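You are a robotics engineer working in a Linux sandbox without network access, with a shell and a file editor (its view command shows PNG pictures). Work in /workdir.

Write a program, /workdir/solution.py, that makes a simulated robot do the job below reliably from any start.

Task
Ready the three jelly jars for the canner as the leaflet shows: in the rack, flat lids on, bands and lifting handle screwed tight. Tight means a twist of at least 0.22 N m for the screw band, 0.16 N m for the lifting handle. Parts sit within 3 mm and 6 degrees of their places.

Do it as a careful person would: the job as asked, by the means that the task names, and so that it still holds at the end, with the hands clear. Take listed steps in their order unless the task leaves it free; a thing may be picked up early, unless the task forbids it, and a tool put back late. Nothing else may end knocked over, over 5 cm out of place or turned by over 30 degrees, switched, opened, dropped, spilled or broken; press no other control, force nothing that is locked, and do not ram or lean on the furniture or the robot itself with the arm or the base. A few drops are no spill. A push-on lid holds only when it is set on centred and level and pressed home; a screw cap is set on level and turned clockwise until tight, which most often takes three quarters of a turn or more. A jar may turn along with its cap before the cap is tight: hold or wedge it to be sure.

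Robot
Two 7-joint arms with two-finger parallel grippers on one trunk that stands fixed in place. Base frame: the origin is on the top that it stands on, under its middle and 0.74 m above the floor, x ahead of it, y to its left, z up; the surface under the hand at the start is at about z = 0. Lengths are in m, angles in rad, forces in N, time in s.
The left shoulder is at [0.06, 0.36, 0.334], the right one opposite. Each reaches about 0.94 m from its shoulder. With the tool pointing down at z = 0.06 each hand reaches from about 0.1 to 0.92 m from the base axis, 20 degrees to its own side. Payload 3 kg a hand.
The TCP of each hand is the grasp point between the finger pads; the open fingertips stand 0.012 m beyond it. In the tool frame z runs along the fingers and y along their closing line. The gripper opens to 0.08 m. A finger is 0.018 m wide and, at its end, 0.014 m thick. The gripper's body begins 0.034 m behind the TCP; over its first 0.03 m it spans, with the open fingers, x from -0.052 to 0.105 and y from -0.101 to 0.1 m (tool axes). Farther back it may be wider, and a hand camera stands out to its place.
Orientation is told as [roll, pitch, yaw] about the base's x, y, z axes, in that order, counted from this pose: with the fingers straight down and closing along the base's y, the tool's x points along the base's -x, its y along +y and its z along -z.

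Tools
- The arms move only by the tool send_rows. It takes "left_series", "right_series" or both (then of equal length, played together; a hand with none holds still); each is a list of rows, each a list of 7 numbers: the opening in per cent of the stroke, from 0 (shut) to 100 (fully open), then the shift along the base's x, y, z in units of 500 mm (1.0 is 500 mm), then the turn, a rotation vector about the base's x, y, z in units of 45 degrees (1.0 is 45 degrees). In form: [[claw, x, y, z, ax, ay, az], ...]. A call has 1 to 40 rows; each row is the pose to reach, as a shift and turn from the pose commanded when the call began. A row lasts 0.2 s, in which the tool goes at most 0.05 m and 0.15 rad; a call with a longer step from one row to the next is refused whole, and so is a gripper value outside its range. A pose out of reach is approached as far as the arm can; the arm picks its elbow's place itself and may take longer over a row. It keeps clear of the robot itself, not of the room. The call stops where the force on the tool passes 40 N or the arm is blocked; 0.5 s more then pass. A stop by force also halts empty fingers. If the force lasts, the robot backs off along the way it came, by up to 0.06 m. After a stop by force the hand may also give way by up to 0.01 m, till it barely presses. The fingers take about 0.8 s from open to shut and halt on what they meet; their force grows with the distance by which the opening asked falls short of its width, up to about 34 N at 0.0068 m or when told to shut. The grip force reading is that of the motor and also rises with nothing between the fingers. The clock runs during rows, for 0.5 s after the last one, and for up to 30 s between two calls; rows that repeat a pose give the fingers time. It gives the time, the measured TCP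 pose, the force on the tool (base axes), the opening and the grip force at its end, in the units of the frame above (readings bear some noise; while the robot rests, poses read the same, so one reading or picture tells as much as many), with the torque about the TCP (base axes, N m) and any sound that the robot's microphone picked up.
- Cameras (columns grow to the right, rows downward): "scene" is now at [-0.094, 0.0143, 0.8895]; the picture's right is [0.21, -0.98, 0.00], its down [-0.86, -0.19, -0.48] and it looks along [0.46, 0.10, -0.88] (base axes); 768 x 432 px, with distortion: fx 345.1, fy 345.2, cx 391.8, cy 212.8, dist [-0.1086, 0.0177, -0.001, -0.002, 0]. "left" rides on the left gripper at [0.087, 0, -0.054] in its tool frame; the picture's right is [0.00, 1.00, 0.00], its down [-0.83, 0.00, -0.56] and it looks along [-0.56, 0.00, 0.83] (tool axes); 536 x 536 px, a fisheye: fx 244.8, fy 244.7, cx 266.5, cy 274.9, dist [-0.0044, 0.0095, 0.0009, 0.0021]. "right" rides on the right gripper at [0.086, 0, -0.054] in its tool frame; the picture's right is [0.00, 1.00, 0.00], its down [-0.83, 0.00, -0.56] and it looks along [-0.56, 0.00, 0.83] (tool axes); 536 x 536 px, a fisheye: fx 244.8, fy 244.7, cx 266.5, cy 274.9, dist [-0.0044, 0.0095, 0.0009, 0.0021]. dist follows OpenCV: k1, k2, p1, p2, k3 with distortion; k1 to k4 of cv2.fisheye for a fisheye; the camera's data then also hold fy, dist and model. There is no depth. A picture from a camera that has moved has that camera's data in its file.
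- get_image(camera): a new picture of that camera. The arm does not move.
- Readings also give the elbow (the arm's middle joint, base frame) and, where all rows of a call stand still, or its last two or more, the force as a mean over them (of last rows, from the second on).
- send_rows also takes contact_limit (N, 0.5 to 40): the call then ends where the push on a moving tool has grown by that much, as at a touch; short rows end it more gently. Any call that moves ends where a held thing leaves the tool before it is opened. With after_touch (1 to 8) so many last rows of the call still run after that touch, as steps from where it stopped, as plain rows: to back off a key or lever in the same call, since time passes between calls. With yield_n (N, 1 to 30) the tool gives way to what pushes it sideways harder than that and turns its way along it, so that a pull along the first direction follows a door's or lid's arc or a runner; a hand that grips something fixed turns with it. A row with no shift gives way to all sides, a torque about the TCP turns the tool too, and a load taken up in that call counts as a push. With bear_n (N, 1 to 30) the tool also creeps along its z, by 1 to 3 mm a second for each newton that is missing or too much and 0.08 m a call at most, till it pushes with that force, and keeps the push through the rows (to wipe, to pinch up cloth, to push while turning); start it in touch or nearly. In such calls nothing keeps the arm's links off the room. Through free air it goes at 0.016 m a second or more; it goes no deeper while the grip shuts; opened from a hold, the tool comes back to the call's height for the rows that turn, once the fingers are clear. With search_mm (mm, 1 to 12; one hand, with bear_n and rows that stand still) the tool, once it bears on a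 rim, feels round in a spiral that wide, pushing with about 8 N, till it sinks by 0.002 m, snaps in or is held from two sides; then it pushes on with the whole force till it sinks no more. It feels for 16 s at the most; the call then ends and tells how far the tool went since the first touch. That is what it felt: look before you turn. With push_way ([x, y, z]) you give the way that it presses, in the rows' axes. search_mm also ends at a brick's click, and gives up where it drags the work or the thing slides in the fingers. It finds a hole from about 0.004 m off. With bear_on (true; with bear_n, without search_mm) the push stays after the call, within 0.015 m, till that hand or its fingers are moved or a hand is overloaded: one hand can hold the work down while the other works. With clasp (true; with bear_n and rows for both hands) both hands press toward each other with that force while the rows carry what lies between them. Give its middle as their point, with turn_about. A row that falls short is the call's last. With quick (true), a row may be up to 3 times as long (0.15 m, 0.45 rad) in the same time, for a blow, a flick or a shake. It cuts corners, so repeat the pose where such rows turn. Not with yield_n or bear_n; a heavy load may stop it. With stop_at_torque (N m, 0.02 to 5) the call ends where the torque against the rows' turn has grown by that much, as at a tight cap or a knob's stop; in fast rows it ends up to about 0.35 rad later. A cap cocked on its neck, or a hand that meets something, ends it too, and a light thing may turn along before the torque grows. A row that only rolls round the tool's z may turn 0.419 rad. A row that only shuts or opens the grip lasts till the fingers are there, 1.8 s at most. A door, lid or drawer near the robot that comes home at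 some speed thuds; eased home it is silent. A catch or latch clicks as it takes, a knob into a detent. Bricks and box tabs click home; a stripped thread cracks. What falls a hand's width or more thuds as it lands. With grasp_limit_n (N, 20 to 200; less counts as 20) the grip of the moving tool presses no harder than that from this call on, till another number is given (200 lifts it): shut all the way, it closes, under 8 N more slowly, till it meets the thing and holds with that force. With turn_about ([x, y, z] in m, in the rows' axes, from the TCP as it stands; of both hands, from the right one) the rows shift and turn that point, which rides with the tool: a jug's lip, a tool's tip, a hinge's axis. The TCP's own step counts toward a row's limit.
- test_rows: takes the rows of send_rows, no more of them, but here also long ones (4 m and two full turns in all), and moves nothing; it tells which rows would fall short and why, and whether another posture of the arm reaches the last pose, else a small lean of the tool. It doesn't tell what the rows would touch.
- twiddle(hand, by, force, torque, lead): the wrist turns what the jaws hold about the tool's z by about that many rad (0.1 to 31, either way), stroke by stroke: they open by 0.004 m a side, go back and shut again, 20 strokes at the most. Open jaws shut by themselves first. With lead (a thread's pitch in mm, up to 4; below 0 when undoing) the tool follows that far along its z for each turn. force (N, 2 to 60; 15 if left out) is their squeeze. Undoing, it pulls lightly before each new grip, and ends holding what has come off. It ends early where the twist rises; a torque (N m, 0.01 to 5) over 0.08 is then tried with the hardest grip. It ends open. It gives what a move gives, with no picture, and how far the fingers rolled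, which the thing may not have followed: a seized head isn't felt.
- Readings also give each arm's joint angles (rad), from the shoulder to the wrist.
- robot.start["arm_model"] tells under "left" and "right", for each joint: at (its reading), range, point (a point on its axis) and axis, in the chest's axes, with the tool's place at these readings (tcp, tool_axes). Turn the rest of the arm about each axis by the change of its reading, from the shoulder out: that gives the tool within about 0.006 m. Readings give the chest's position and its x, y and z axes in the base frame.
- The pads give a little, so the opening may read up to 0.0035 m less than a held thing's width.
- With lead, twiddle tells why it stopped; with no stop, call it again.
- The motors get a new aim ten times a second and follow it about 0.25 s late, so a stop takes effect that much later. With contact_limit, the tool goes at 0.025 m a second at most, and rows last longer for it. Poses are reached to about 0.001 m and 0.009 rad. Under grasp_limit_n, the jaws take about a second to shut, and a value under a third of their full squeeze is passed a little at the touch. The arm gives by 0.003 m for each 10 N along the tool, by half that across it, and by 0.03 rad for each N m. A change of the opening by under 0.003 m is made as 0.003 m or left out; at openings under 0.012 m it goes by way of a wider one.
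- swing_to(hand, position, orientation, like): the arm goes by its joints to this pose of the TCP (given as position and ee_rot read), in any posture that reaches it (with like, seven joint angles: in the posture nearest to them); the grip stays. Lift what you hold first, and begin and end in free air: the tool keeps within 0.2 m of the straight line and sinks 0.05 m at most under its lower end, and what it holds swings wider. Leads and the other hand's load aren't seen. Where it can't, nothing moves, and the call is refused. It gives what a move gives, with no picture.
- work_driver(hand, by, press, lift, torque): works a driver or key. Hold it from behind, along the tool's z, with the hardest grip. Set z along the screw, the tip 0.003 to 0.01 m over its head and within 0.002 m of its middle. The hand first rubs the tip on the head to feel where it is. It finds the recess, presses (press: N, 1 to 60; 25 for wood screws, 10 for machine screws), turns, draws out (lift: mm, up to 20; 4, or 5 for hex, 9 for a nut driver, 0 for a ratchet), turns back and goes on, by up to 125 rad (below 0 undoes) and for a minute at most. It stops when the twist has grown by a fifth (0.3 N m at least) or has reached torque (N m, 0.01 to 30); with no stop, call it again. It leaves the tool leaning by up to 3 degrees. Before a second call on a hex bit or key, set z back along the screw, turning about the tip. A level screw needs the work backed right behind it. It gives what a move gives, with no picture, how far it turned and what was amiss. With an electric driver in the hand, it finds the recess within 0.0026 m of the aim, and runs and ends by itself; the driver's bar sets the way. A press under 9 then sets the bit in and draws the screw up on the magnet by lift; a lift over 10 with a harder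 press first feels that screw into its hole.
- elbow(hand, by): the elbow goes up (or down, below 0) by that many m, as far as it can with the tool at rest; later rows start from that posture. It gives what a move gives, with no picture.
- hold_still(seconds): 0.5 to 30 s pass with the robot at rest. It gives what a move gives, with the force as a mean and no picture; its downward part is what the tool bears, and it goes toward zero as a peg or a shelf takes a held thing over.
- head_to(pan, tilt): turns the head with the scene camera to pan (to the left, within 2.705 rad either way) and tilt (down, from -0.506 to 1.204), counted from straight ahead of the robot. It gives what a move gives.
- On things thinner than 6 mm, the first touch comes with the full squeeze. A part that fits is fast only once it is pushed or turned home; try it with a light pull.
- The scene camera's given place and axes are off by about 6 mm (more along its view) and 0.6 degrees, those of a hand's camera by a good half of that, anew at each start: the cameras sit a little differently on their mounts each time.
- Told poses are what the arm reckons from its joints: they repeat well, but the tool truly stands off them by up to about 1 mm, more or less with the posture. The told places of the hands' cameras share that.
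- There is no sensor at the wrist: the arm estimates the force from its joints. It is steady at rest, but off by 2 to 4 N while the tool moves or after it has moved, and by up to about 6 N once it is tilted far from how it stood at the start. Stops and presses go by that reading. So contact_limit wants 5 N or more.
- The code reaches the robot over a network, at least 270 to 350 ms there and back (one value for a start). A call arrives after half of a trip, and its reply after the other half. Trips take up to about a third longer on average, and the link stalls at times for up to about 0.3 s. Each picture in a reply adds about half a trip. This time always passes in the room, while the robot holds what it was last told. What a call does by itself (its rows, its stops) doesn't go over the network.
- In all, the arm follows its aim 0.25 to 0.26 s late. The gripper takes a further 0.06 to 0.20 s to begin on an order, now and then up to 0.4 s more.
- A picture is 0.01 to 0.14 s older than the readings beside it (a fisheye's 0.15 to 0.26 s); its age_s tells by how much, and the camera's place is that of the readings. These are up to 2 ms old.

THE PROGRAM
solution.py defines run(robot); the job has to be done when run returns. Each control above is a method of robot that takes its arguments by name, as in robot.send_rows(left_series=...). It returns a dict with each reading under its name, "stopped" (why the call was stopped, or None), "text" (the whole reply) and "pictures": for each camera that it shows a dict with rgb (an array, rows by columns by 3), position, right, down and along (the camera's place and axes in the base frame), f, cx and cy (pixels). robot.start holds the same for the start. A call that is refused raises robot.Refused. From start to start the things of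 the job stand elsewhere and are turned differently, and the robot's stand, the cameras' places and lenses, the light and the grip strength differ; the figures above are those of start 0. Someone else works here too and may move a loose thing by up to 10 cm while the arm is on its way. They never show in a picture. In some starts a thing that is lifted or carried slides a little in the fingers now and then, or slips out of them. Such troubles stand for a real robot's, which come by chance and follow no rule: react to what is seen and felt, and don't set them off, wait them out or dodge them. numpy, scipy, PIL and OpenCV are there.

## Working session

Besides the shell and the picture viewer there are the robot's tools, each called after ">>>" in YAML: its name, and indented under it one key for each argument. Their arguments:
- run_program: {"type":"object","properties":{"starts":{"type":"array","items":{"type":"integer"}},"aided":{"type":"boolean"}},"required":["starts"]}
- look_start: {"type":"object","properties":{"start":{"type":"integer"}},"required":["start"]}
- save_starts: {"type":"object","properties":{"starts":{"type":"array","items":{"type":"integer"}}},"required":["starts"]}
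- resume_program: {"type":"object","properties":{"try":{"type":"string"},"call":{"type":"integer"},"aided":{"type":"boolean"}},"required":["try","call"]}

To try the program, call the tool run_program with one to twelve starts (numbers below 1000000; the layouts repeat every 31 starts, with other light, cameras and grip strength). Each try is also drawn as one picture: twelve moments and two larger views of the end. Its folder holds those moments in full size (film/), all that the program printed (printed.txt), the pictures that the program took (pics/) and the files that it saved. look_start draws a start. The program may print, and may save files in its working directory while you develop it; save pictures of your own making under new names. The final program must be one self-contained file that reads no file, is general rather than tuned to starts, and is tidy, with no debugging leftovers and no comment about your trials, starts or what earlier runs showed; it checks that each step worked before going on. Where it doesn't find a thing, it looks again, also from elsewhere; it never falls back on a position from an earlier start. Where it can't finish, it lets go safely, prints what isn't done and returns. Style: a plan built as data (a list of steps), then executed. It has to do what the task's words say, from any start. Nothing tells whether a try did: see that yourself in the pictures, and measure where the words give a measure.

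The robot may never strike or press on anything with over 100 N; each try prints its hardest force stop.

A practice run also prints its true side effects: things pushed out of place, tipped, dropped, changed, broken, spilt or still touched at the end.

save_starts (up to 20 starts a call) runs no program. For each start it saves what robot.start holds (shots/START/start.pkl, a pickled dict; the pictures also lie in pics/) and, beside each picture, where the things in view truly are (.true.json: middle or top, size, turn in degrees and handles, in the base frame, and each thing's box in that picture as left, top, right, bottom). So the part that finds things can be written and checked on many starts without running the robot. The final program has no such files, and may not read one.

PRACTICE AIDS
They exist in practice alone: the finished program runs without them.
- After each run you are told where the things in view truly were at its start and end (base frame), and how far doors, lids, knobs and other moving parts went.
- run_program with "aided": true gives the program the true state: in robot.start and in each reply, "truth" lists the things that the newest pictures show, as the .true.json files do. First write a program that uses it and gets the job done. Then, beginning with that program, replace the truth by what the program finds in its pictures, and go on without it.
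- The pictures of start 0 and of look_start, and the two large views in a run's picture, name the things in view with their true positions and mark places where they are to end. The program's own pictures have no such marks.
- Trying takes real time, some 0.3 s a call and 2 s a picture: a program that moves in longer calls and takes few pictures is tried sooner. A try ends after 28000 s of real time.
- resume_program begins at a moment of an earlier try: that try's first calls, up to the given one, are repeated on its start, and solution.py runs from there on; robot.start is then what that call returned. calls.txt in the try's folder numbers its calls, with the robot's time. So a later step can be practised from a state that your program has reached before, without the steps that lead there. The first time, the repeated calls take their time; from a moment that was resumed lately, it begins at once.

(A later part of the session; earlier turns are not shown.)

```bash
cd /workdir; cat dev/src/40_world* 
```

```text
# --------------------------------------------------------------------------- what stands on the table

TABLE = block((-1.0, -2.0, -1.0), (2.0, 2.0, 0.0))
TRAVEL_FLOOR = block((-1.0, -2.0, -1.0), (2.0, 2.0, CARRY_HEIGHT - 0.005))
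MAST = capsule(np.zeros(3), np.array([-0.1, 0.0, 0.9]), 0.06)
STUD = 3


class Trouble(Exception):
    """A step did not work out as planned."""


class Thing:
    """One jar, lid, band or handle; place is its cup, or the stud, once it is there."""

    def __init__(self, kind, pose, views, score):
        self.kind, self.pose, self.views, self.score = kind, pose, views, score
        self.place = None

    @property
    def middle(self):
        return self.pose[:3, 3]


class World:
    """Everything that the pictures have shown so far."""

    def __init__(self, scene):
        self.rack = frame(spot_rack([scene])[0])
        self.far = self.left = 0.0
        self.measure_table([scene])
        self.boards, self.leaflet, self.pedestals = {}, None, []
        self.things = []
        self.turned, self.tight = [0.0] * (STUD + 1), [False] * (STUD + 1)

    def measure_table(self, views):
        self.far = table_edge(views, self.rack, X, self.rack[0, 3] + 0.34)
        self.left = table_edge(views, self.rack, Y, max(self.rack[1, 3] + 0.4, 0.5))

    def measure_fixtures(self, views):
        """Finds the boards and the leaflet; tells whether all of them showed."""
        low, high = (0.05, self.rack[1, 3] - 0.6), (self.far, self.left)
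        boards = {board: board.find(views, low, high) for board in (JAR_BOARD, LID_BOARD)}
        leaflet, score = LEAFLET.find(views, self.rack)
        log("fixtures", [(p[:2, 3], s) for p, s in boards.values()], leaflet[:2, 3], score)  # dev
        if min(score, *(found[1] for found in boards.values())) < 0.25:
            return False
        self.boards, self.leaflet = {board: found[0] for board, found in boards.items()}, leaflet
        return True

    def room(self):
        """The walls at the table's far and left edges, with the window sill and the breaker box."""
        far, left = self.far, self.left
        return [MAST, block((far, -2.0, 0.0), (far + 1.0, 2.0, 2.0)),
                block((far - 0.05, -2.0, 0.2), (far + 1.0, left - 0.7, 2.0)),
                block((-1.0, left, 0.0), (2.0, left + 1.0, 2.0)),
                block((far - 0.58, left - 0.085, 0.47), (far - 0.24, left + 1.0, 2.0)),
                block((far - 0.56, left - 0.115, 0.65), (far - 0.49, left + 1.0, 0.82))]

    def ground(self):
        return [TABLE] + [board.solids(pose)[0] for board, pose in self.boards.items()]

    def standing(self, without=()):
        """What stands on the table; until that is known, the room that it may take up."""
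        if self.leaflet is None:
            return [block((0.1, -2.0, 0.0), (2.0, 2.0, 0.125)), block((self.rack[0, 3] + 0.2, -2.0, 0.0), (2.0, 2.0, 0.27))]
        solids = RACK.solids(self.rack) + LEAFLET.solids(self.leaflet) + self.pedestals
        solids += [solid for board, pose in self.boards.items() for solid in board.solids(pose)[1:]]
        return solids + [solid for thing in self.things if thing not in without for solid in thing.kind.solids(thing.pose)]

    def solids(self, without=()):
        return self.ground() + self.room() + self.standing(without)

    # ---- the rack and what is in it

    def placed(self, kind, place):
        return next((thing for thing in self.things if thing.kind is kind and thing.place == place), None)

    def loose(self, kind):
        return [thing for thing in self.things if thing.kind is kind and thing.place is None]

    def stack(self, place):
        return [thing for kind in KINDS for thing in [self.placed(kind, place)] if thing]

    def seat(self, kind, place):
        """Where a thing's middle belongs as it is put in place."""
        below = [thing for thing in self.stack(place) if KINDS.index(thing.kind) < KINDS.index(kind)]
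        spot = below[-1].middle if below else carry(self.rack, np.vstack([CUPS, np.zeros(3)]))[place]
        return np.array([*spot[:2], kind.seat])

    def height(self, kind, place):
        """How high a placed thing's middle is, by how far it has been screwed down."""
        thread = kind.thread
        return np.interp(self.turned[place], (0.0, thread.turn), (kind.seat, thread.home)) if thread else kind.seat

    def move_rack(self, pose):
        for thing in self.things:
            if thing.place is not None:
                thing.pose = pose @ inverse(self.rack) @ thing.pose
        self.rack = pose

    def cup_colours(self, views, racks, cup):
        """How much of a cup's mouth shows jelly, and how much a lid, for each pose of the rack."""
        return [seen(views, name, carry(racks, CUPS[cup] + ring(0.015, height, 16))).mean(-1)
                for name, height in (("jelly", 0.0545), ("gold", 0.064))]

    def locate_rack(self, views):
        """Finds the rack again by its rim, and its turn by what its cups hold."""
        before = self.rack
        for wide in (False, True):
            if wide:
                middle = spot_rack(views, before[:3, 3] - 0.24, before[:3, 3] + 0.24)[0]
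                self.move_rack(frame(middle, before[:3, :3]))
            pose, score = fit(views, RACK, self.rack, motions=sliding, hiders=self.standing())
            log("     rack rim", (pose[:2, 3] - before[:2, 3]) * 1000, score)  # dev
            if score > 0.4:
                break
        else:
            self.move_rack(before)
            raise Trouble("the rack does not show")
        turns = np.radians(np.arange(-60.0, 60.0, 1.0))
        poses, score = pose @ spin(Z, turns), -0.7 * np.abs(turns)
        for cup in range(3):
            if self.placed(JAR, cup):
                score += np.maximum(*self.cup_colours(views, poses, cup))
            else:
                light = [seen(views, "light", carry(poses, (HOLES[cup][:, None] + ring(radius, 0.0, 4)).reshape(-1, 3)))
                         for radius in (0.0015, 0.0055)]
                score += np.clip(3.0 * (light[1] - light[0]) * (np.minimum(*light) > 0.0), -1.0, 1.0).mean(-1)
        log("     rack turn", np.degrees(turns[np.argmax(score)]), score.max())  # dev
        pose = poses[np.argmax(score)]
        empty = [cup for cup in range(3) if not self.placed(JAR, cup)]
        self.move_rack(fit_holes(views, pose, empty) if empty else pose)
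        check("rack", self.rack)  # dev

    def hiders_of(self, thing):
        """What may hide part of a placed thing."""
        own = [other for other in self.stack(thing.place) if KINDS.index(other.kind) <= KINDS.index(thing.kind)]
        return RACK.solids(self.rack)[2:] + [
            solid for other in self.things if other not in own for solid in other.kind.solids(other.pose)]

    def locate_stack(self, views, cup):
        """Finds the top of what stands in a cup exactly; tells whether it is there."""
        stack = self.stack(cup)
        top = stack[-1]
        pose, score = slide_onto(views, top.kind, top.pose, self.hiders_of(top))
        log("     stack", cup, top.kind.name, (pose[:2, 3] - top.middle[:2]) * 1000, score)  # dev
        check(top.kind.name, pose)  # dev
        if score < 0.8 * top.kind.least_fit:
            return False
        for thing in stack:
            thing.pose = frame((*pose[:2, 3], thing.middle[2]))
        return True

    def still_placed(self, thing, views):
        """Whether the views show a placed thing sitting level on what is under it; its place is made exact."""
        kind, hiders = thing.kind, self.hiders_of(thing)
        level, score = slide_onto(views, kind, thing.pose, hiders)
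        tipped, tipped_score = fit(views, kind, level, (0.004, 0.003, 0.002, 0.0015), tipping, hiders)
        off = level[:2, 3] - self.seat(kind, thing.place)[:2]
        log("     placed?", kind.name, "off", off * 1000, "moved", (level[:2, 3] - thing.middle[:2]) * 1000, "score %.2f tipped %.2f tilt %.1f" % (score, tipped_score, np.degrees(tilt_of(tipped))))  # dev
        check(kind.name, level)  # dev
        askew = tilt_of(tipped) > np.radians(4.0) and tipped_score > score + 0.12
        if askew or score < 0.8 * kind.least_fit or np.linalg.norm(off) > kind.play:
            return False
        for each in self.stack(thing.place) if kind is BAND else [thing]:
            each.pose = frame((*level[:2, 3], each.middle[2]))
        return True

    def review_rack(self, views):
        """Whatever no longer shows in its place is no longer counted as being there."""
        self.locate_rack(views)
        for cup in range(3):
            jelly, gold = self.cup_colours(views, self.rack, cup)
            log("     cup", cup, jelly, gold)  # dev
            for thing in self.stack(cup)[::-1]:
                shows = {JAR: jelly + gold > 0.3, LID: gold > 0.5 * jelly + 0.15}.get(thing.kind, True)
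                if shows and (self.locate_stack(views, cup) or thing.kind is not BAND):
                    break
                self.things.remove(thing)
        for handle in self.stack(STUD):
            if not self.still_placed(handle, views):
                self.things.remove(handle)

    def in_the_way(self, kind, place):
        """The loose things that lie on a place or close by it."""
        column = self.seat(kind, place) + np.linspace(kind.bottom, 0.1, 12)[:, None] * Z
        return [thing for thing in self.things if thing.place is None
                and clearance(column, thing.kind.solids(thing.pose)) < kind.parts[0][0] + 0.006]

    def adopt(self, thing, views):
        """Counts a thing as placed if it sits level where one of its kind belongs next."""
        kind, pose = thing.kind, thing.pose
        for place in [STUD] if kind is HANDLE else range(3):
            off = thing.middle - self.seat(kind, place)
            if len(self.stack(place)) == KINDS.index(kind) % STUD and np.linalg.norm(off) < 0.015 and tilt_of(pose) < 0.3:
                thing.place, thing.pose = place, frame((*pose[:2, 3], self.height(kind, place)))
                if self.still_placed(thing, views):
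                    return True
                thing.place, thing.pose = None, pose
        return False

    # ---- loose things

    def refine(self, thing, view):
        """Makes a loose thing's pose exact by a close view."""
        kind, views = thing.kind, thing.views[-4:] + [view]
        hiders = self.hiders() + [
            solid for other in self.things if other is not thing for solid in other.kind.solids(other.pose)]
        near = slide_onto([view], kind, thing.pose, hiders)[0]
        pose = kind.settle(views, best_fit(views, kind, [thing.pose, near], hiders=hiders)[0], hiders)
        exact, score = fit([view], kind, pose, (0.003, 0.002, 0.0015), sliding, hiders)
        log("     near", kind.name, (near[:2, 3] - thing.middle[:2]) * 1000, (pose[:3, 3] - thing.middle) * 1000, (exact - pose)[:2, 3] * 1000, "%.2f" % score)  # dev
        if score < 0.75 * kind.least_fit or np.linalg.norm(exact - pose) > 0.003:
            raise Trouble(f"the {kind.name} is not where it was seen")
        thing.pose, thing.views = exact, views
        check(kind.name, thing.pose)  # dev

    def hiders(self):
        return LEAFLET.solids(self.leaflet) + [solid for board, pose in self.boards.items() for solid in board.solids(pose)]

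    def unmoved(self, thing, views):
        pose, score = fit(views, thing.kind, thing.pose, (0.005, 0.003, 0.002), sliding, self.hiders())
        return score > thing.kind.least_fit and np.linalg.norm(pose[:3, 3] - thing.middle) < 0.003

    def search(self, views, middle, radius):
        """Brings what is known of the loose things round a point up to date; one at that point is measured anew."""
        area, hiders = Area(middle, radius, self.leaflet, self.rack), self.hiders()
        old = [thing for thing in self.things if thing.place is None and area.holds(thing.middle[None])[0]
               and not (np.linalg.norm((thing.middle - middle)[:2]) > 0.03 and self.unmoved(thing, views))]
        self.things = [thing for thing in self.things if thing not in old]
        for kind in KINDS:
            guesses = kind.guesses(views, area) + [[thing.pose] for thing in old if thing.kind is kind]
            for pose, score in sorted((kind.fit(views, poses, hiders=hiders) for poses in guesses), key=lambda f: -f[1]):
                rivals = [thing for thing in self.things if thing.kind is kind]
                apart = min((np.linalg.norm(thing.middle - pose[:3, 3]) for thing in rivals), default=1.0)
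                log("   found", kind.name, pose[:3, 3], "tilt %.0f" % np.degrees(tilt_of(pose)), "%.2f" % score, "apart %.3f" % apart)  # dev
                sunk = clearance(carry(pose, kind.points()), LEAFLET.solids(self.leaflet) + [TABLE]) < -0.007
                if score < kind.least_fit or sunk or apart < 0.025:
                    continue
                if len(rivals) == kind.count:
                    weakest = min(rivals, key=lambda thing: thing.score + (thing.place is not None))
                    if weakest.place is not None or score < weakest.score + 0.03:
                        continue
                    self.things.remove(weakest)
                thing = Thing(kind, pose, views, score)
                self.things.append(thing)
                if not self.adopt(thing, views):
                    thing.pose = kind.settle(views, pose, hiders)
                check(kind.name, thing.pose)  # dev
        for lid in self.loose(LID):
            if abs(lid.middle[2] + LID.bottom - PEDESTAL_TOP) < 1e-4 and clearance(lid.middle[None], self.pedestals) > 0.01:
                self.pedestals.append(Solid(frame(lid.middle * (1.0, 1.0, 0.0)), (0.017, PEDESTAL_TOP - 0.001)))

    def free_spots(self, views, without=()):
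        """Points of bare felt, each with the room that it has round it."""
        spots = grid(np.arange(0.16, 0.56, 0.035), self.rack[1, 3] + np.arange(-0.49, 0.5, 0.035), (0.0,))
        bare = seen(views, "felt", spots[:, None] + np.vstack([ring(0.02, 0.0, 6), ring(0.045, 0.0, 12)])).mean(-1)
        room = clearance(spots[:, None] + 0.008 * Z, self.solids(without)[1:], most=0.12)
        return spots[(bare > 0.85) & (room > 0.05)], room[(bare > 0.85) & (room > 0.05)]
```

```bash
cd /workdir; cat dev/src/50_hand*
```

```text
# --------------------------------------------------------------------------- one arm at work

Move = namedtuple("Move", "cost hand way q opening")

ROLL_STEP = 0.2


def lifted(poses, points):
    """Pose(s) raised, if need be, till the given points of the tool frame are at carrying height."""
    short = CARRY_HEIGHT - carry(poses, points)[..., 2].min(-1)
    return shifted(poses, np.maximum(short, 0.0)[..., None] * Z)


class Hand:
    """Moves one arm clear of everything known, and keeps its last readings."""

    def __init__(self, robot, side, world):
        self.robot, self.side, self.world = robot, side, world
        self.chain = Chain(robot.start["arm_model"][side], np.array(robot.start["chest position"]))
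        self.other = None
        self.opening = STROKE
        self.held, self.held_width = None, 0.0
        self.grip = self.sighted_grip = None
        self.read(robot.start)
        self.rest, self.parked = self.q, False
        self.mount = inverse(self.pose) @ camera_pose(robot.start["pictures"][side])
        self.felt, self.calibrated = None, False
        self.refused = []

    def read(self, reply):
        side = self.side
        axes = Rotation.from_euler("xyz", reply[side + "_ee_rot"]).as_matrix() @ TOOL_DOWN
        self.pose = frame(reply[side + "_position"], axes)
        self.q = np.array(reply[side + "_joint angles"], float)
        self.width = reply[side + "_grip_width"]
        self.stopped, self.clock = reply["stopped"], reply["clock"]
        log_reply(side, reply)  # dev

    def command(self, control, **arguments):
        """Calls the robot, and notices if what the hand held is gone."""
        self.read(control(**arguments))
        self.parked = False
        if self.held and self.width < self.held_width - 0.008:
            name, self.held = self.held.kind.name, None
            raise Trouble(f"the {name} is no longer between the fingers")

    def outline(self):
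        """Points of the gripper and of what it holds, in the tool frame."""
        points = hand_points(max(self.width, self.opening))[0]
        return np.vstack([points, carry(self.grip, self.held.kind.points())]) if self.held else points

    # ---- planning

    def surroundings(self, without=()):
        return self.world.solids(without) + swollen(self.other.chain.solids(self.other.rest), 0.015)

    def column(self):
        return swollen(self.chain.column(), 0.028)

    def arm_gap(self, q, solids):
        """The room that the links have, beyond the distance that the robot keeps from itself."""
        balls, radii = self.chain.place(q)[1], self.chain.radii
        others = solids + swollen(self.other.chain.solids(self.other.rest), 0.036)
        return np.minimum(clearance(balls, others, radii), clearance(balls[..., 8:, :], self.column(), radii[8:] + 0.008))

    def tightness(self, poses, opening, without=(), slack=0.0):
        """A cost for how near the gripper comes to things at each pose; infinite where it may touch them."""
        points, margins = hand_points(opening)
        points, ground = carry(poses, points), self.world.ground()
        low = clearance(points, ground, margins, 0.005) + slack
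        cost = np.where(low > 0.0004, 2.0 * (1.0 - ramp(low, 0.0, 0.005)) ** 2, np.inf)
        others = self.surroundings(without)[len(ground):] + self.column()
        near = clearance(points[low > 0.0004], others, margins, 0.015) + slack
        cost[low > 0.0004] += np.where(near > 0.0015, 5.0 * (1.0 - ramp(near, 0.0, 0.015)) ** 2, np.inf)
        return cost

    def rank(self, poses, costs, solids, last=None):
        """The poses in reach, best first, each with its best posture: (cost, pose index, q)."""
        index, q = self.chain.postures(poses, last)
        margin = self.chain.margin(q)
        index, q, margin = index[margin > 0.1], q[margin > 0.1], margin[margin > 0.1]
        cost = (costs[index] + 8.0 * np.maximum(0.4 - margin, 0.0) + 0.5 * np.abs(q[:, 2]) + 0.4 * np.abs(q[:, 4])
                + np.abs(q - self.q) @ (0.3, 0.3, 0.3, 0.3, 0.2, 0.2, 0.1))
        for refused in self.refused:
            cost += 20.0 * (np.linalg.norm((q - refused)[:, :6], axis=1) < 0.4)
        best = np.argsort(cost)[:2500]
        index, q, gap = index[best], q[best], self.arm_gap(q[best], solids)
        cost = np.where(gap > 0.005, cost[best] + 30.0 * np.maximum(0.05 - gap, 0.0), np.inf)
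        order = np.argsort(cost)
        first = order[np.sort(np.unique(index[order], return_index=True)[1])]
        return [(cost[k], index[k], q[k]) for k in first if np.isfinite(cost[k])]

    def follow(self, q, poses, solids):
        """The postures in which rows take the tool on through the poses, as far as the arm can go."""
        postures = []
        for pose in poses:
            q = self.chain.follow(q, pose)
            if q is None or self.chain.margin(q) < 0.06 or self.arm_gap(q[None], solids)[0] < 0.0:
                break
            postures.append(q)
        return postures

    def rolled(self, q, pose, sense, solids):
        """The postures through which the upright tool can turn clockwise (sense 1) or the other way (-1)."""
        return self.follow(q, spin(Z, -sense * ROLL_STEP * np.arange(1, 28), pose[:3, 3]) @ pose, solids)[:-1]

    def plan(self, goals, costs, way_of, opening, without=()):
        """The best Move that takes the tool along the way to one of the goals and off again, or None."""
        costs = costs + self.tightness(goals, opening, without)
        best = np.argsort(costs)[:300]
        best = best[np.isfinite(costs[best])]
        if not len(best):
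            return None
        ways, solids = np.stack(way_of(goals[best]), 1), self.surroundings(without)
        costs = costs[best] + 0.5 * self.tightness(ways, opening, without).max(1)
        for cost, k, q in self.rank(ways[:, 0], costs, solids)[:12]:
            if len(self.follow(q, ways[k], solids)) == len(ways[k]):
                return Move(cost, self, ways[k], q, opening)
        return None

    def way_is_clear(self, postures, solids):
        """Whether the way through the postures keeps a margin from things, or as much as its ends do."""
        q = np.vstack([np.linspace(a, b, int(np.abs(b - a).max() / 0.06) + 3) for a, b in zip(postures, postures[1:])])
        points = carry(self.chain.place(q)[0], self.outline())
        gaps = np.stack([clearance(points, solids) - 0.02, clearance(points, [TRAVEL_FLOOR] + self.column()),
                         self.arm_gap(q, solids) - 0.01])
        return np.all(gaps > np.minimum(gaps[:, (0, -1)].min(1, keepdims=True), 0.0) - 0.003)

    def route(self, goal):
        """Postures that lead from here to the goal posture; None if there is no clear way."""
        solids = self.surroundings()
        if self.way_is_clear([self.q, goal], solids):
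            return [goal]
        chance = np.random.default_rng(0)
        vias = self.q + chance.uniform(0.2, 0.8, (200, 1)) * (goal - self.q)
        vias += chance.normal(size=(200, 7)) * np.linspace(0.05, 0.7, 200)[:, None]
        vias[0] = (self.q + goal) / 2.0 - (0.0, 0.08, 0.0, 0.0, 0.0, 0.0, 0.0)
        for via in vias:
            if (self.chain.margin(via) > 0.12 and self.arm_gap(via[None], solids)[0] > 0.01
                    and self.way_is_clear([self.q, via, goal], solids)):
                return [via, goal]
        return None

    # ---- moving

    def swing(self, pose, q):
        self.command(self.robot.swing_to, hand=self.side, position=pose[:3, 3].tolist(), like=q.tolist(),
                     orientation=Rotation.from_matrix(pose[:3, :3] @ TOOL_DOWN).as_euler("xyz").tolist())
        self.expect(pose, 0.01)

    def travel(self, pose, q):
        """Goes through free air to a pose in the given posture; tells whether there was a way."""
        route = self.route(q)
        log("route", self.side, pose[:3, 3], q.round(2), route and len(route))  # dev
        try:
            for leg in route or ():
                for via in np.linspace(self.q, leg, int(np.abs(leg - self.q)[:6].max() / 1.4) + 2)[1:]:
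                    self.swing(pose if np.allclose(via, q) else self.chain.place(via)[0], via)
        except self.robot.Refused:
            log("REFUSED", self.q.round(2), via.round(2))  # dev
            self.refused.append(q)
            self.leave_column()
            return False
        return route is not None

    def leave_column(self):
        """The robot starts no swing close by its own parts, so the hand goes forward from there."""
        points, ahead = self.outline(), shifted(self.pose, 0.03 * X + 0.01 * Z)
        near = clearance(carry(self.pose, points), self.column() + self.other.column()) < 0.02
        if near and clearance(carry(ahead, points), self.world.solids()) > 0.01:
            self.glide(ahead, tolerance=0.03)

    def expect(self, pose, tolerance):
        shift, turn = twist(self.pose, pose)
        if self.stopped or np.linalg.norm(shift) > tolerance or np.linalg.norm(turn) > 0.06:
            raise Trouble(f"the {self.side} hand did not get where it was sent ({self.stopped or 'it fell short'})")

    def go_to_best(self, poses, costs, gap=0.02):
        """Travels to the best of the poses that is clear and in reach; tells whether there was one."""
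        solids = self.surroundings()
        clear = clearance(carry(poses, self.outline()), swollen(solids, gap) + self.column()) > 0.0
        poses = poses[clear]
        return any(self.travel(poses[k], q) for _, k, q in self.rank(poses, costs[clear], solids)[:5])

    def send(self, shifts, turns=None, **options):
        """Sends rows, given as shifts and rotation vectors from the present pose."""
        turns = np.zeros_like(shifts) if turns is None else turns
        claw = np.full((len(shifts), 1), 100.0 * self.opening / STROKE)
        rows = np.hstack([claw, shifts / ROW_SHIFT, turns / ROW_TURN])
        self.command(self.robot.send_rows, **{self.side + "_series": rows.tolist()}, **options)

    def glide(self, pose, pace=0.03, tolerance=0.004, **options):
        """Moves the tool straight to a pose, by at most pace metres a row."""
        shift, turn = twist(self.pose, pose)
        count = min(int(max(np.linalg.norm(shift) / pace, np.linalg.norm(turn) / 0.12)) + 1, 39)
        shares = np.append(np.arange(1, count + 1) / count, 1.0)[:, None]
        self.send(shares * shift, shares * turn, **options)
        self.expect(pose, tolerance)

    def rise(self, by=0.0):
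        """Goes straight up by that much, and in any case to carrying height."""
        self.glide(lifted(shifted(self.pose, by * Z), self.outline()), 0.025, 0.02)

    def roll(self, by, pace, **options):
        """Turns the upright tool clockwise as seen from above, or back if by is below zero; tells how far it went."""
        before, count, sense = self.pose, int(abs(by) / pace) + 1, np.sign(by)
        self.send(np.zeros((count, 3)), np.outer(np.arange(1, count + 1) / count, -by * Z), **options)
        return sense * (np.mod(turn_between(-sense * Z, before[:3, 0], self.pose[:3, 0]) + 0.3, 2.0 * np.pi) - 0.3)

    def room_to_roll(self, sense):
        return ROLL_STEP * len(self.rolled(self.q, self.pose, sense, self.world.room()))

    def bear(self, force, gap=0.0, **options):
        """Creeps down across a gap till the tool presses with that force."""
        self.send(np.zeros((int(gap / 0.0016) + 5, 3)), bear_n=force, push_way=[0.0, 0.0, -1.0], **options)

    def set_fingers(self, opening):
        if opening != self.opening:
            self.opening = opening
            self.send(np.zeros((2, 3)))

    def shut_on(self, kind, height):
        """Closes the fingers and checks by their opening that they hold the thing."""
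        self.set_fingers(0.0)
        if not -0.006 < self.width - kind.width(height) < 0.003:
            self.set_fingers(min(self.width + 0.014, STROKE))
            raise Trouble(f"the fingers did not close on the {kind.name}")

    def let_go(self):
        """Opens a little and draws the fingers off."""
        self.held = None
        self.set_fingers(min(self.width + 0.014, STROKE))
        self.glide(backed(self.pose, 0.04), 0.02, 0.02)

    # ---- looking

    def look(self):
        picture = self.robot.get_image(camera=self.side)["pictures"][self.side]
        keep_picture(self, picture)  # dev
        return View(picture, self.pose @ self.mount, self.pose, self.width, self.felt)

    def look_from(self, target, distance, heading, lean=0.0, leeway=0.8):
        """A picture of a point, along about the given heading; none if there is no such place."""
        headings, leans = heading + np.linspace(-leeway, leeway, 9), np.radians([-15.0, 0.0, 15.0, 30.0])
        sight = self.mount[:3, 3] + distance * self.mount[:3, 2]
        poses = frame(target) @ spin(Z, headings)[:, None] @ spin(Y, leans) @ frame(axes=TOOL_DOWN) @ frame(-sight)
        costs = 1.5 * np.abs(headings - heading)[:, None] + 4.0 * np.abs(leans - lean)
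        return [self.look()] if self.go_to_best(poses.reshape(-1, 4, 4), costs.ravel()) else []

    def sight_held(self, view, grips):
        """The held thing's pose in the tool frame as the camera sees it, and how well that fits."""
        kind, axes = self.held.kind, self.pose[:3, :3].T
        tips = lambda pose: (axes[1], np.cross(axes[1], pose[:3, 2])) if kind in (LID, BAND) else (axes[1],)
        pose, score = best_fit([view], kind, self.pose @ grips, motions=lambda pose: free_motions(pose, axes, tips(pose)))
        return inverse(self.pose) @ pose, score

    def hold(self, thing, grip):
        """Notes how a thing sits in the fingers, and how it looks there."""
        self.held, self.held_width, self.grip = thing, self.width, grip
        self.sighted_grip, score = self.sight_held(self.look(), [grip])
        log("     hold", describe(grip), "sighted", describe(self.sighted_grip), "%.2f" % score)  # dev
        check(thing.kind.name + " by touch", self.pose @ self.grip, self.pose)  # dev
        if score < 0.7 * thing.kind.least_fit:
            self.sighted_grip = grip

    def follow_slip(self, view):
        """Sees whether the held thing has slid in the fingers, and leaves it out of the view. Tells if it shows."""
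        kind, down = self.held.kind, -self.pose[2, :3]
        stays = agreement([view], kind, self.pose @ self.sighted_grip)
        sighted, score = self.sight_held(view, [shifted(spin(Y, np.radians(pitch)) @ self.sighted_grip, sag * down)
                                                for pitch in (0.0, -9.0, 9.0) for sag in (0.0, 0.007)])
        log("     grip", kind.name, "was", describe(self.sighted_grip), "%.2f" % stays, "now", describe(sighted), "%.2f" % score)  # dev
        check(kind.name + " by touch", self.pose @ self.grip, self.pose)  # dev
        if score > max(stays + 0.2, 0.7 * kind.least_fit):
            slid = facing(sighted, Y) @ inverse(facing(self.sighted_grip, Y))
            self.grip, self.sighted_grip = slid @ self.grip, sighted
            check(kind.name + " after SLIP", self.pose @ self.grip, self.pose)  # dev
        view.cover(carry(self.pose @ self.grip, kind.points()))
        return score > 0.7 * kind.least_fit

    def park(self):
        """Waits out at its own side, with the hand high."""
        if not self.parked:
            out = np.sign(self.chain.shoulder[1])
            spots = grid((0.36, 0.44), out * np.array([0.56, 0.48, 0.4, 0.32, 0.24]), (0.34,))
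            poses = frame(spots, TOOL_DOWN)[:, None] @ spin(Z, np.radians([-90.0, 0.0, 90.0]))
            self.go_to_best(poses.reshape(-1, 4, 4), np.repeat(-12.0 * np.abs(spots[:, 1]), 3), gap=0.04)
            self.rest, self.parked = self.q, True
```

```bash
cd /workdir; cat dev/src/60_job* 
```

```text
# --------------------------------------------------------------------------- the work

def grip_of(pitch, height):
    """The tool's pose on a thing: over its axis, leaned about the closing line."""
    return frame(np.multiply.outer(height, Z)) @ spin(Y, pitch) @ frame(axes=TOOL_DOWN)


def way_to_grasp(goals):
    """The tool's way to a grasp and up with the thing; the camera looks from the second pose."""
    above = lifted(backed(goals, 0.07), hand_points(STROKE)[0])
    return [above, backed(goals, 0.07), backed(goals, 0.04), backed(goals, 0.02), goals,
            shifted(goals, 0.03 * Z), shifted(goals, 0.08 * Z)]


def way_to_release(points):
    """The tool's way down with a load and off again; the camera looks from the first pose."""
    return lambda goals: [lifted(shifted(goals, 0.06 * Z), points), shifted(goals, 0.03 * Z), goals,
                          backed(goals, 0.04), shifted(backed(goals, 0.04), 0.03 * Z)]


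class Job:
    """The skills that the plan's steps use."""

    def __init__(self, robot):
        self.robot = robot
        self.world = World(View(robot.start["pictures"]["scene"]))
        self.hands = left, right = Hand(robot, "left", self.world), Hand(robot, "right", self.world)
        left.other, right.other = right, left
        self.hand = left
        self.overviews = []
        self.doubt = None
        self.chance, self.variety = np.random.default_rng(0), 0.0

    def use(self, hand):
        hand.other.park()
        self.hand = hand
        return hand

    def vary(self, costs):
        """After a failure, other choices get their turn."""
        return costs + self.variety * self.chance.random(np.shape(costs))

    # ---- looking round

    def calibrate(self, hand):
        """Finds how the hand's camera sits on its mount, by the holes of the empty rack."""
        out, views = np.sign(hand.chain.shoulder[1]), []
        middle = spot_rack([View(self.robot.get_image(camera="scene")["pictures"]["scene"])])[0]
        for heading, distance, lean, aside in ((-1.8, 0.25, 0.26, 0.0), (-0.6, 0.34, 0.5, 0.07), (0.0, 0.27, 0.0, 0.0),
                                               (1.1, 0.25, 0.26, 0.0)):
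            views += hand.look_from(middle + aside * out * Y, distance, self.vary(heading) * out, lean, 0.4)
        found = calibrate(views, hand.mount, middle)
        if found is None:
            raise Trouble(f"the {hand.side} camera does not see the rack's holes")
        hand.mount, self.world.rack = found
        hand.felt, hand.calibrated = np.median([view.felt for view in views], 0), True

    def overview(self, middle, distance):
        """Pictures of a point from three sides, by the hand on whose side it lies."""
        out = 1.0 if middle[1] > 0.5 * self.world.rack[1, 3] else -1.0
        hand, turn, views = self.use(self.hands[out < 0.0]), self.vary(0.0), []
        for heading in out * (turn + np.array([0.0, -1.6, -3.1])):
            views += (hand.look_from(middle * (1.0, 1.0, 0.0), distance, heading, 0.15)
                      or hand.look_from(np.array([0.36, 0.8 * middle[1], 0.0]), 0.38, heading, 0.15))
        if len(views) < 2:
            raise Trouble("there is no place to look from")
        return views

    def survey(self):
        """Looks over the whole table."""
        world, views = self.world, {}
        for hand in self.hands:
            if not hand.calibrated:
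                self.calibrate(self.use(hand))
            out = np.sign(hand.chain.shoulder[1])
            middle = np.array([0.35, world.rack[1, 3] + 0.23 * out, 0.0])
            views[hand] = middle, self.overview(middle, 0.4)
        self.overviews = [view for _, some in views.values() for view in some]
        if world.leaflet is None:
            world.measure_table(self.overviews)
        if not world.measure_fixtures(self.overviews):
            raise Trouble("the boards or the leaflet do not show")
        for middle, some in views.values():
            world.search(some, middle, 0.31)

    def look_again(self, middle):
        """Looks closely round a point where something went otherwise than planned."""
        views = self.overview(np.array([np.clip(middle[0], 0.26, 0.48), middle[1], 0.0]), 0.3)
        if np.linalg.norm(middle - self.world.rack[:3, 3]) < 0.25:
            self.world.review_rack(views)
        self.world.search(views, middle * (1.0, 1.0, 0.0), 0.22)

    # ---- planning

    def plan_release(self, hand, kind, grip, seats, costs, without):
        """The best Move that brings a thing, held in that way, to one of the seats."""
        opening = kind.width(inverse(grip)[2, 3]) + 0.013
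        points = np.vstack([hand_points(opening)[0], carry(grip, kind.points())])
        return hand.plan(seats @ inverse(grip), self.vary(costs), way_to_release(points), opening, without)

    def plan_placing(self, hand, thing, grip, place):
        seats = frame(self.world.seat(thing.kind, place)) @ spin(Z, circle(24))
        return self.plan_release(hand, thing.kind, grip, seats, np.zeros(len(seats)), [thing] + self.world.stack(place))

    def plan_setting_down(self, hand, thing, grip):
        """The best Move that leaves a thing on bare felt, upright if it can stand."""
        kind, (spots, room) = thing.kind, self.world.free_spots(self.overviews, [thing])
        leans = np.array([side * lean for lean in kind.rests for side in (-1.0, 1.0)])
        rests = spin(Y, np.radians(leans))
        rests = shifted(rests, -kind.lowest(rests)[:, None] * Z)
        drop = np.maximum(0.003 - carry(rests @ inverse(grip), hand_points(STROKE)[0])[..., 2].min(-1), 0.0)
        rests, leans = shifted(rests, drop[:, None] * Z)[drop < 0.006], np.abs(leans[drop < 0.006]) - min(kind.rests)
        far = np.linalg.norm((spots - thing.middle)[:, :2], axis=1)
        spot_costs = 5.0 * far + 40.0 * (0.12 - room) + 6.0 * np.abs(spots[:, 0] - 0.36)
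        spots, spot_costs = spots[np.argsort(spot_costs)[:25]], np.sort(spot_costs)[:25]
        seats = frame(spots)[:, None, None] @ spin(Z, circle(12))[:, None] @ rests
        costs = np.broadcast_to(spot_costs[:, None, None] + 0.1 * leans, seats.shape[:3])
        if not seats.size:
            return None
        return self.plan_release(hand, kind, grip, seats.reshape(-1, 4, 4), costs.ravel(), [thing])

    def plan_grasp(self, thing, place):
        """The best Move to a grasp with which the thing can go to its place or, with none given, to a free spot."""
        kind, stance = thing.kind, facing(thing.pose, np.cross(Z, thing.pose[:3, 2]))
        heights = kind.grips + (kind.spare_grips if place is None else ())
        pitches = np.arange(-180, 180, 4) if place is None else np.arange(kind.pitches[0], kind.pitches[1] + 1, 4)
        pitch, choice = grid(np.radians(pitches), np.arange(len(heights))).T
        grips = grip_of(pitch, np.take(heights, choice.astype(int)))
        goals = (stance @ spin(Z, circle(24)))[None] @ grips[:, None]
        tilt = np.pi - tilt_of(goals)
        costs = self.vary((4.0 * np.minimum(np.abs(pitch), 0.2) + 1.5 * pitch ** 2 + 0.7 * choice)[:, None]
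                          + 1.5 * tilt ** 2 + 3.0 * np.abs(goals[..., 2, 1]))
        costs[(tilt > 1.15) | (np.abs(goals[..., 2, 1]) > 0.5)] = np.inf
        costs[carry(inverse(grips), kind.points())[..., 2].min(-1) < -0.031] = np.inf
        widths = np.array([kind.width(height) for height in grips[:, 2, 3]])
        ease = costs.copy()
        for width in np.unique(widths):
            usable = np.isfinite(costs) & (widths == width)[:, None]
            ease[usable] += self.hand.tightness(goals[usable], width + 0.011, [thing])
        found = []
        for k in np.argsort(ease.min(1))[:np.isfinite(ease.min(1)).sum()]:
            if len(found) >= 4 and ease[k].min() > ease.min() + 0.5 or len(found) >= 10:
                break
            for hand in self.hands:
                onward = (self.plan_setting_down(hand, thing, inverse(grips[k])) if place is None
                          else self.plan_placing(hand, thing, inverse(grips[k]), place))
                for room, extra in ((0.02, 0.0), (0.011, 1.5)) if onward else ():
                    move = hand.plan(goals[k], costs[k] + extra, way_to_grasp, widths[k] + room, [thing])
                    if move:
                        found.append(move._replace(cost=move.cost + onward.cost))
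                        log("     option", hand.side, "pitch %.0f h %.3f open %.3f cost %.1f + %.1f" % (np.degrees(pitch[k]), grips[k, 2, 3], move.opening, move.cost, onward.cost))  # dev
        return min(found, key=lambda move: move.cost, default=None)

    # ---- taking and putting

    def approach(self, move):
        """Brings the open hand to where it sees the thing before its fingers."""
        hand = self.use(move.hand)
        hand.set_fingers(move.opening)
        if not hand.travel(move.way[0], move.q):
            raise Trouble(f"the {hand.side} arm has no clear way")
        if np.linalg.norm(twist(hand.pose, move.way[1])[0]) > 0.005:
            hand.glide(move.way[1])
        return hand

    def take(self, thing, move):
        """Grasps a thing and lifts it. Tells False if a closer look shows that the grasp has no room."""
        kind, before = thing.kind, thing.pose
        self.doubt = thing.middle
        hand = self.approach(move)
        self.world.refine(thing, hand.look())
        goal = facing(thing.pose, before[:3, 1]) @ inverse(before) @ move.way[4]
        if not np.isfinite(hand.tightness(goal[None], move.opening, [thing], slack=0.0005)[0]):
            hand.rise()
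            return False
        hand.glide(backed(goal, 0.055))
        hand.glide(goal, 0.005, contact_limit=12.0)
        grip = inverse(hand.pose) @ thing.pose
        hand.shut_on(kind, inverse(grip)[2, 3])
        hand.hold(thing, facing(along(grip[:3, 3] * (1.0, 0.0, 1.0), grip[:3, 2] * (1.0, 0.0, 1.0)), Y))
        self.world.things.remove(thing)
        hand.rise(0.03)
        return True

    def hover(self, hand, move):
        """Carries the held thing to above its goal and sees how it sits in the fingers."""
        if move is None or not hand.travel(move.way[0], move.q):
            raise Trouble(f"the {hand.side} arm has no way to put the {hand.held.kind.name} down")
        view = hand.look()
        return view if hand.follow_slip(view) else None

    def set_down(self, hand):
        """Leaves the held thing on a free spot."""
        thing = hand.held
        for _ in range(2):
            move, before = self.plan_setting_down(hand, thing, hand.grip), hand.grip
            self.hover(hand, move)
            if np.linalg.norm(before - hand.grip) < 0.1:
                break
        goal = shifted(move.way[2], -thing.kind.lowest(move.way[2] @ hand.grip) * Z)
        self.doubt = goal[:3, 3]
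        hand.glide(shifted(goal, 0.012 * Z), 0.02)
        hand.bear(6.0, 0.012)
        thing.pose = hand.pose @ hand.grip
        self.world.things.append(thing)
        hand.let_go()
        hand.rise()

    def aim(self, hand, place):
        """From above its place, the tool's pose that puts the held thing level onto it."""
        thing, world = hand.held, self.world
        for _ in range(4):
            view = self.hover(hand, self.plan_placing(hand, thing, hand.grip, place))
            if view is None:
                raise Trouble(f"the {thing.kind.name} does not show between the fingers")
            if not (world.stack(place) and world.locate_stack([view], place)):
                world.locate_rack([view])
                if world.stack(place) and not world.locate_stack([view], place):
                    raise Trouble("the jar does not show in its cup")
            now = hand.pose @ hand.grip
            goal = frame(world.seat(thing.kind, place)) @ inverse(along(now[:3, 3], now[:3, 2])) @ hand.pose
            shift, turn = twist(hand.pose, goal)
            if (np.linalg.norm(shift[:2]) < 0.02 and np.linalg.norm(turn) < 0.2
                    and np.isfinite(hand.tightness(goal[None], hand.width + 0.012, world.stack(place), 0.001)[0])):
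                return goal
        raise Trouble(f"the {thing.kind.name} cannot be lined up with its place")

    def seat(self, hand, place):
        """Lowers the held thing into its place, feeling for it if it comes to rest too high."""
        kind = hand.held.kind
        for _ in range(3):
            goal = self.aim(hand, place)
            hand.glide(shifted(goal, kind.way_in * Z), 0.015)
            hand.glide(shifted(goal, kind.way_in * Z))
            check(kind.name + " over its place", hand.pose @ hand.grip)  # dev
            hand.bear(8.0, kind.way_in)
            log("     high", hand.pose[2, 3] - goal[2, 3])  # dev
            if hand.pose[2, 3] - goal[2, 3] > 0.003:
                hand.bear(8.0, kind.way_in, search_mm=5.0 if kind is HANDLE else 3.0)
                log("     high after search", hand.pose[2, 3] - goal[2, 3])  # dev
            if -0.007 < hand.pose[2, 3] - goal[2, 3] < 0.003:
                return
            hand.rise(0.06)
        raise Trouble(f"the {kind.name} does not go down into its place")

    def fetch(self, kind, place):
        """Picks up a thing of that kind. Gives the hand, or None if something had to be set down elsewhere first."""
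        world = self.world
        if not world.loose(kind):
            self.survey()
        blockers = world.in_the_way(kind, place)
        things = sorted(world.loose(kind), key=lambda thing: self.vary(
            tilt_of(thing.pose) + np.linalg.norm(thing.middle - world.rack[:3, 3])))
        if not things:
            raise Trouble(f"no {kind.name} shows on the table")
        choices = [(thing, goal) for goal in (place, None) for thing in things]
        for thing, goal in [(thing, goal) for thing, goal in choices if thing in blockers or not blockers] + [
                (thing, None) for thing in blockers]:
            for _ in range(3):
                log("PLAN", kind.name, thing.middle, "tilt %.0f" % np.degrees(tilt_of(thing.pose)), goal)  # dev
                move = self.plan_grasp(thing, goal)
                if move is None:
                    break
                if self.take(thing, move):
                    if goal is not None:
                        return move.hand
                    self.set_down(move.hand)
                    return None
        self.doubt = (blockers or things)[0].middle
        raise Trouble(f"there is no room to grasp a {kind.name}")

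    def put(self, kind, place):
        """Step: a thing of that kind goes to its place, and is seen to sit there."""
        hand = next((hand for hand in self.hands if hand.held), None) or self.fetch(kind, place)
        if hand is None:
            return
        thing, self.doubt = hand.held, self.world.rack[:3, 3]
        self.world.turned[place], self.world.tight[place] = 0.0, False
        self.seat(hand, place)
        thing.pose = frame((*(hand.pose @ hand.grip)[:2, 3], kind.seat))
        self.world.things.append(thing)
        hand.let_go()
        hand.rise(0.02)
        thing.place = place
        if not self.world.still_placed(thing, [hand.look()]):
            thing.place = None
            raise Trouble(f"the {kind.name} does not sit in its place")
        self.doubt = None

    # ---- screwing

    def screwing_moves(self, hand, thing, sense):
        """Moves to a grasp from above with the wrist wound back; the elbow swings in a stroke and needs room too."""
        kind, without = thing.kind, self.world.stack(thing.place)
        goals = frame(thing.middle) @ spin(Z, circle(48)) @ grip_of(0.0, kind.grips[0])
        opening, solids = kind.width(kind.grips[0]) + 0.014, hand.surroundings(without)
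        if not np.isfinite(hand.tightness(goals, opening, without, 0.002)).all():
            return
        halfway = (hand.chain.low[6] + hand.chain.high[6]) / 2.0 + np.linspace(-0.06, 0.06, 13)
        for cost, k, q in hand.rank(goals, self.vary(np.zeros(len(goals))), solids, halfway)[:4]:
            back, ahead = (hand.rolled(q, goals[k], way, solids) for way in (-sense, sense))
            stroke = np.array(back[::-1] + [q] + ahead)
            way = way_to_grasp(spin(Z, sense * ROLL_STEP * len(back), thing.middle) @ goals[k])
            above = hand.follow(stroke[0], way[2::-1], solids)
            if len(above) == 3 and len(stroke) > 8:
                cost += 2.0 * ROLL_STEP * (27 - len(stroke)) + 60.0 * max(0.05 - hand.arm_gap(stroke, solids).min(), 0.0)
                log("     screwing", hand.side, len(stroke), "%.1f" % cost, hand.arm_gap(stroke, solids).min(), stroke[0].round(2), stroke[-1].round(2))  # dev
                yield Move(cost, hand, way, above[-1], opening)

    def grasp_to_turn(self, thing, sense):
        """Takes hold of a placed band or handle from above and presses on it. Gives the hand."""
        kind = thing.kind
        moves = [move for hand in self.hands for move in self.screwing_moves(hand, thing, sense)]
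        if not moves:
            raise Trouble(f"there is no room to turn the {kind.name}")
        hand = self.approach(min(moves, key=lambda move: move.cost + 2.0 * (move.hand is not self.hand)))
        if not self.world.still_placed(thing, [hand.look()]):
            raise Trouble(f"the {kind.name} does not sit in its place")
        goal = facing(frame(thing.middle + kind.grips[0] * Z, TOOL_DOWN), hand.pose[:3, 1])
        hand.glide(backed(goal, 0.025))
        hand.glide(goal, 0.005, contact_limit=12.0)
        hand.shut_on(kind, kind.grips[0])
        hand.bear(kind.thread.press)
        return hand

    def release(self, hand, thing):
        thing.pose = frame((*hand.pose[:2, 3], self.world.height(thing.kind, thing.place)))
        hand.set_fingers(thing.kind.width(thing.kind.grips[0]) + 0.014)
        hand.rise(0.07)

    def stroke(self, hand, thing):
        """Turns as far as the arm can, slowly near home. Tells whether the twist stopped the hand twice running."""
        turned, place, thread = self.world.turned, thing.place, thing.kind.thread
        room, stops = hand.room_to_roll(1.0), 0
        for _ in range(8):
            free = 0.9 * thread.turn - turned[place]
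            by, pace = (min(room, free), 0.2) if free > 0.3 and not stops else (min(room, 0.25 if stops else 1.9), 0.05)
            if by < 0.1:
                break
            went = hand.roll(by, pace, bear_n=thread.press, stop_at_torque=TWIST)
            turned[place], room = turned[place] + went, room - went
            check_turn(hand, turned[place])  # dev
            if hand.stopped and "torque" not in hand.stopped:
                raise Trouble(f"turning the {thing.kind.name} was stopped: {hand.stopped}")
            stops = stops + 1 if hand.stopped else 0
            if stops == 2:
                return True
            if stops:
                hand.bear(thread.press)
                room = max(room, 0.15)
        return False

    def turn_back(self, thing):
        """Undoes a thread that binds before it is home, till it sits loose and level."""
        turned, place = self.world.turned, thing.place
        for _ in range(6):
            if turned[place] > -0.5:
                hand = self.grasp_to_turn(thing, -1.0)
                turned[place] += hand.roll(-min(hand.room_to_roll(-1.0), turned[place] + 1.0), 0.2, bear_n=12.0)
                self.release(hand, thing)
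        turned[place] = 0.0

    def tighten(self, kind, place):
        """Step: the band or handle is screwed down, stroke by stroke, till the twist stops the hand."""
        world, thing = self.world, self.world.placed(kind, place)
        self.doubt, begun = thing.middle, world.turned[place]
        for _ in range(20):
            hand = self.grasp_to_turn(thing, 1.0)
            stopped = self.stroke(hand, thing)
            self.release(hand, thing)
            if stopped or world.turned[place] > max(begun, kind.thread.turn) + 4.0:
                break
        if not stopped:
            raise Trouble(f"the {kind.name} does not come tight")
        if world.turned[place] < 0.75 * kind.thread.turn:
            self.turn_back(thing)
            raise Trouble(f"the {kind.name} bound before it was home")
        world.tight[place] = True
        if not world.still_placed(thing, [hand.look()]):
            raise Trouble(f"the {kind.name} does not show in its place")
        self.doubt = None

    # ---- carrying out the plan

    def is_done(self, step):
        thing = self.world.placed(step.kind, step.place)
        return thing is not None and (self.world.tight[step.place] or step.action is not Job.tighten)

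    def clear_hand(self):
        """After a failure: the hand gets clear of things, and sets down what it still holds."""
        hand = self.hand
        if not hand.held:
            if hand.opening == 0.0 and hand.width > 0.008:
                hand.set_fingers(min(hand.width + 0.014, STROKE))
            if carry(hand.pose, hand.outline())[:, 2].min() < 0.14:
                hand.glide(backed(hand.pose, 0.04), 0.02, 0.03)
        hand.rise(0.01)
        if hand.held:
            self.set_down(hand)

    def next_step(self, plan):
        """The first step that is not done, after looking at whatever is in doubt; None if all is seen to be done."""
        if self.world.leaflet is None:
            self.survey()
        if self.doubt is not None:
            self.clear_hand()
            self.look_again(self.doubt)
            self.doubt = None
        if all(map(self.is_done, plan)):
            self.world.review_rack(self.overview(self.world.rack[:3, 3], 0.3))
        return next((step for step in plan if not self.is_done(step)), None)

    def carry_out(self, plan):
        """Works through the plan. Gives the steps that are not done."""
        for hand in self.hands:
            hand.rise(max(0.37 - hand.pose[2, 3], 0.0))
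            hand.rest = hand.q
        attempts = 0
        while attempts < MOST_ATTEMPTS and max(hand.clock for hand in self.hands) < MOST_SECONDS:
            attempts += 1
            try:
                step = self.next_step(plan)
                if step is None:
                    break
                log("STEP", step.words)  # dev
                step.action(self, step.kind, step.place)
                if self.is_done(step):
                    attempts, self.variety = 0, 0.0
            except (Trouble, self.robot.Refused) as trouble:
                print("Trying again:", trouble)
                log("TROUBLE", trouble)  # dev
                self.variety = 0.4 * attempts
        for finish in (self.clear_hand, self.hand.park, self.hand.other.park):
            try:
                finish()
            except (Trouble, self.robot.Refused) as trouble:
                print("While clearing the hands:", trouble)
        return [step for step in plan if not self.is_done(step)]


# --------------------------------------------------------------------------- the plan

Step = namedtuple("Step", "action kind place words")

MOST_ATTEMPTS, MOST_SECONDS = 7, 2400.0
MOST_SECONDS = 1400.0  # dev
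PLAN = (
    [Step(Job.put, JAR, cup, f"jar {cup + 1} into the rack") for cup in range(3)]
    + [Step(Job.put, LID, cup, f"flat lid onto jar {cup + 1}") for cup in range(3)]
    + [step for cup in range(3) for step in (Step(Job.put, BAND, cup, f"screw band onto jar {cup + 1}"),
                                             Step(Job.tighten, BAND, cup, f"screw band of jar {cup + 1} tight"))]
    + [Step(Job.put, HANDLE, STUD, "lifting handle onto the stud"),
       Step(Job.tighten, HANDLE, STUD, "lifting handle tight")]
)


def run(robot):
    robot = Spy(robot)  # dev
    undone = Job(robot).carry_out(PLAN)
    print("Not done: " + "; ".join(step.words for step in undone) if undone else "The jars are ready for the canner.")
```

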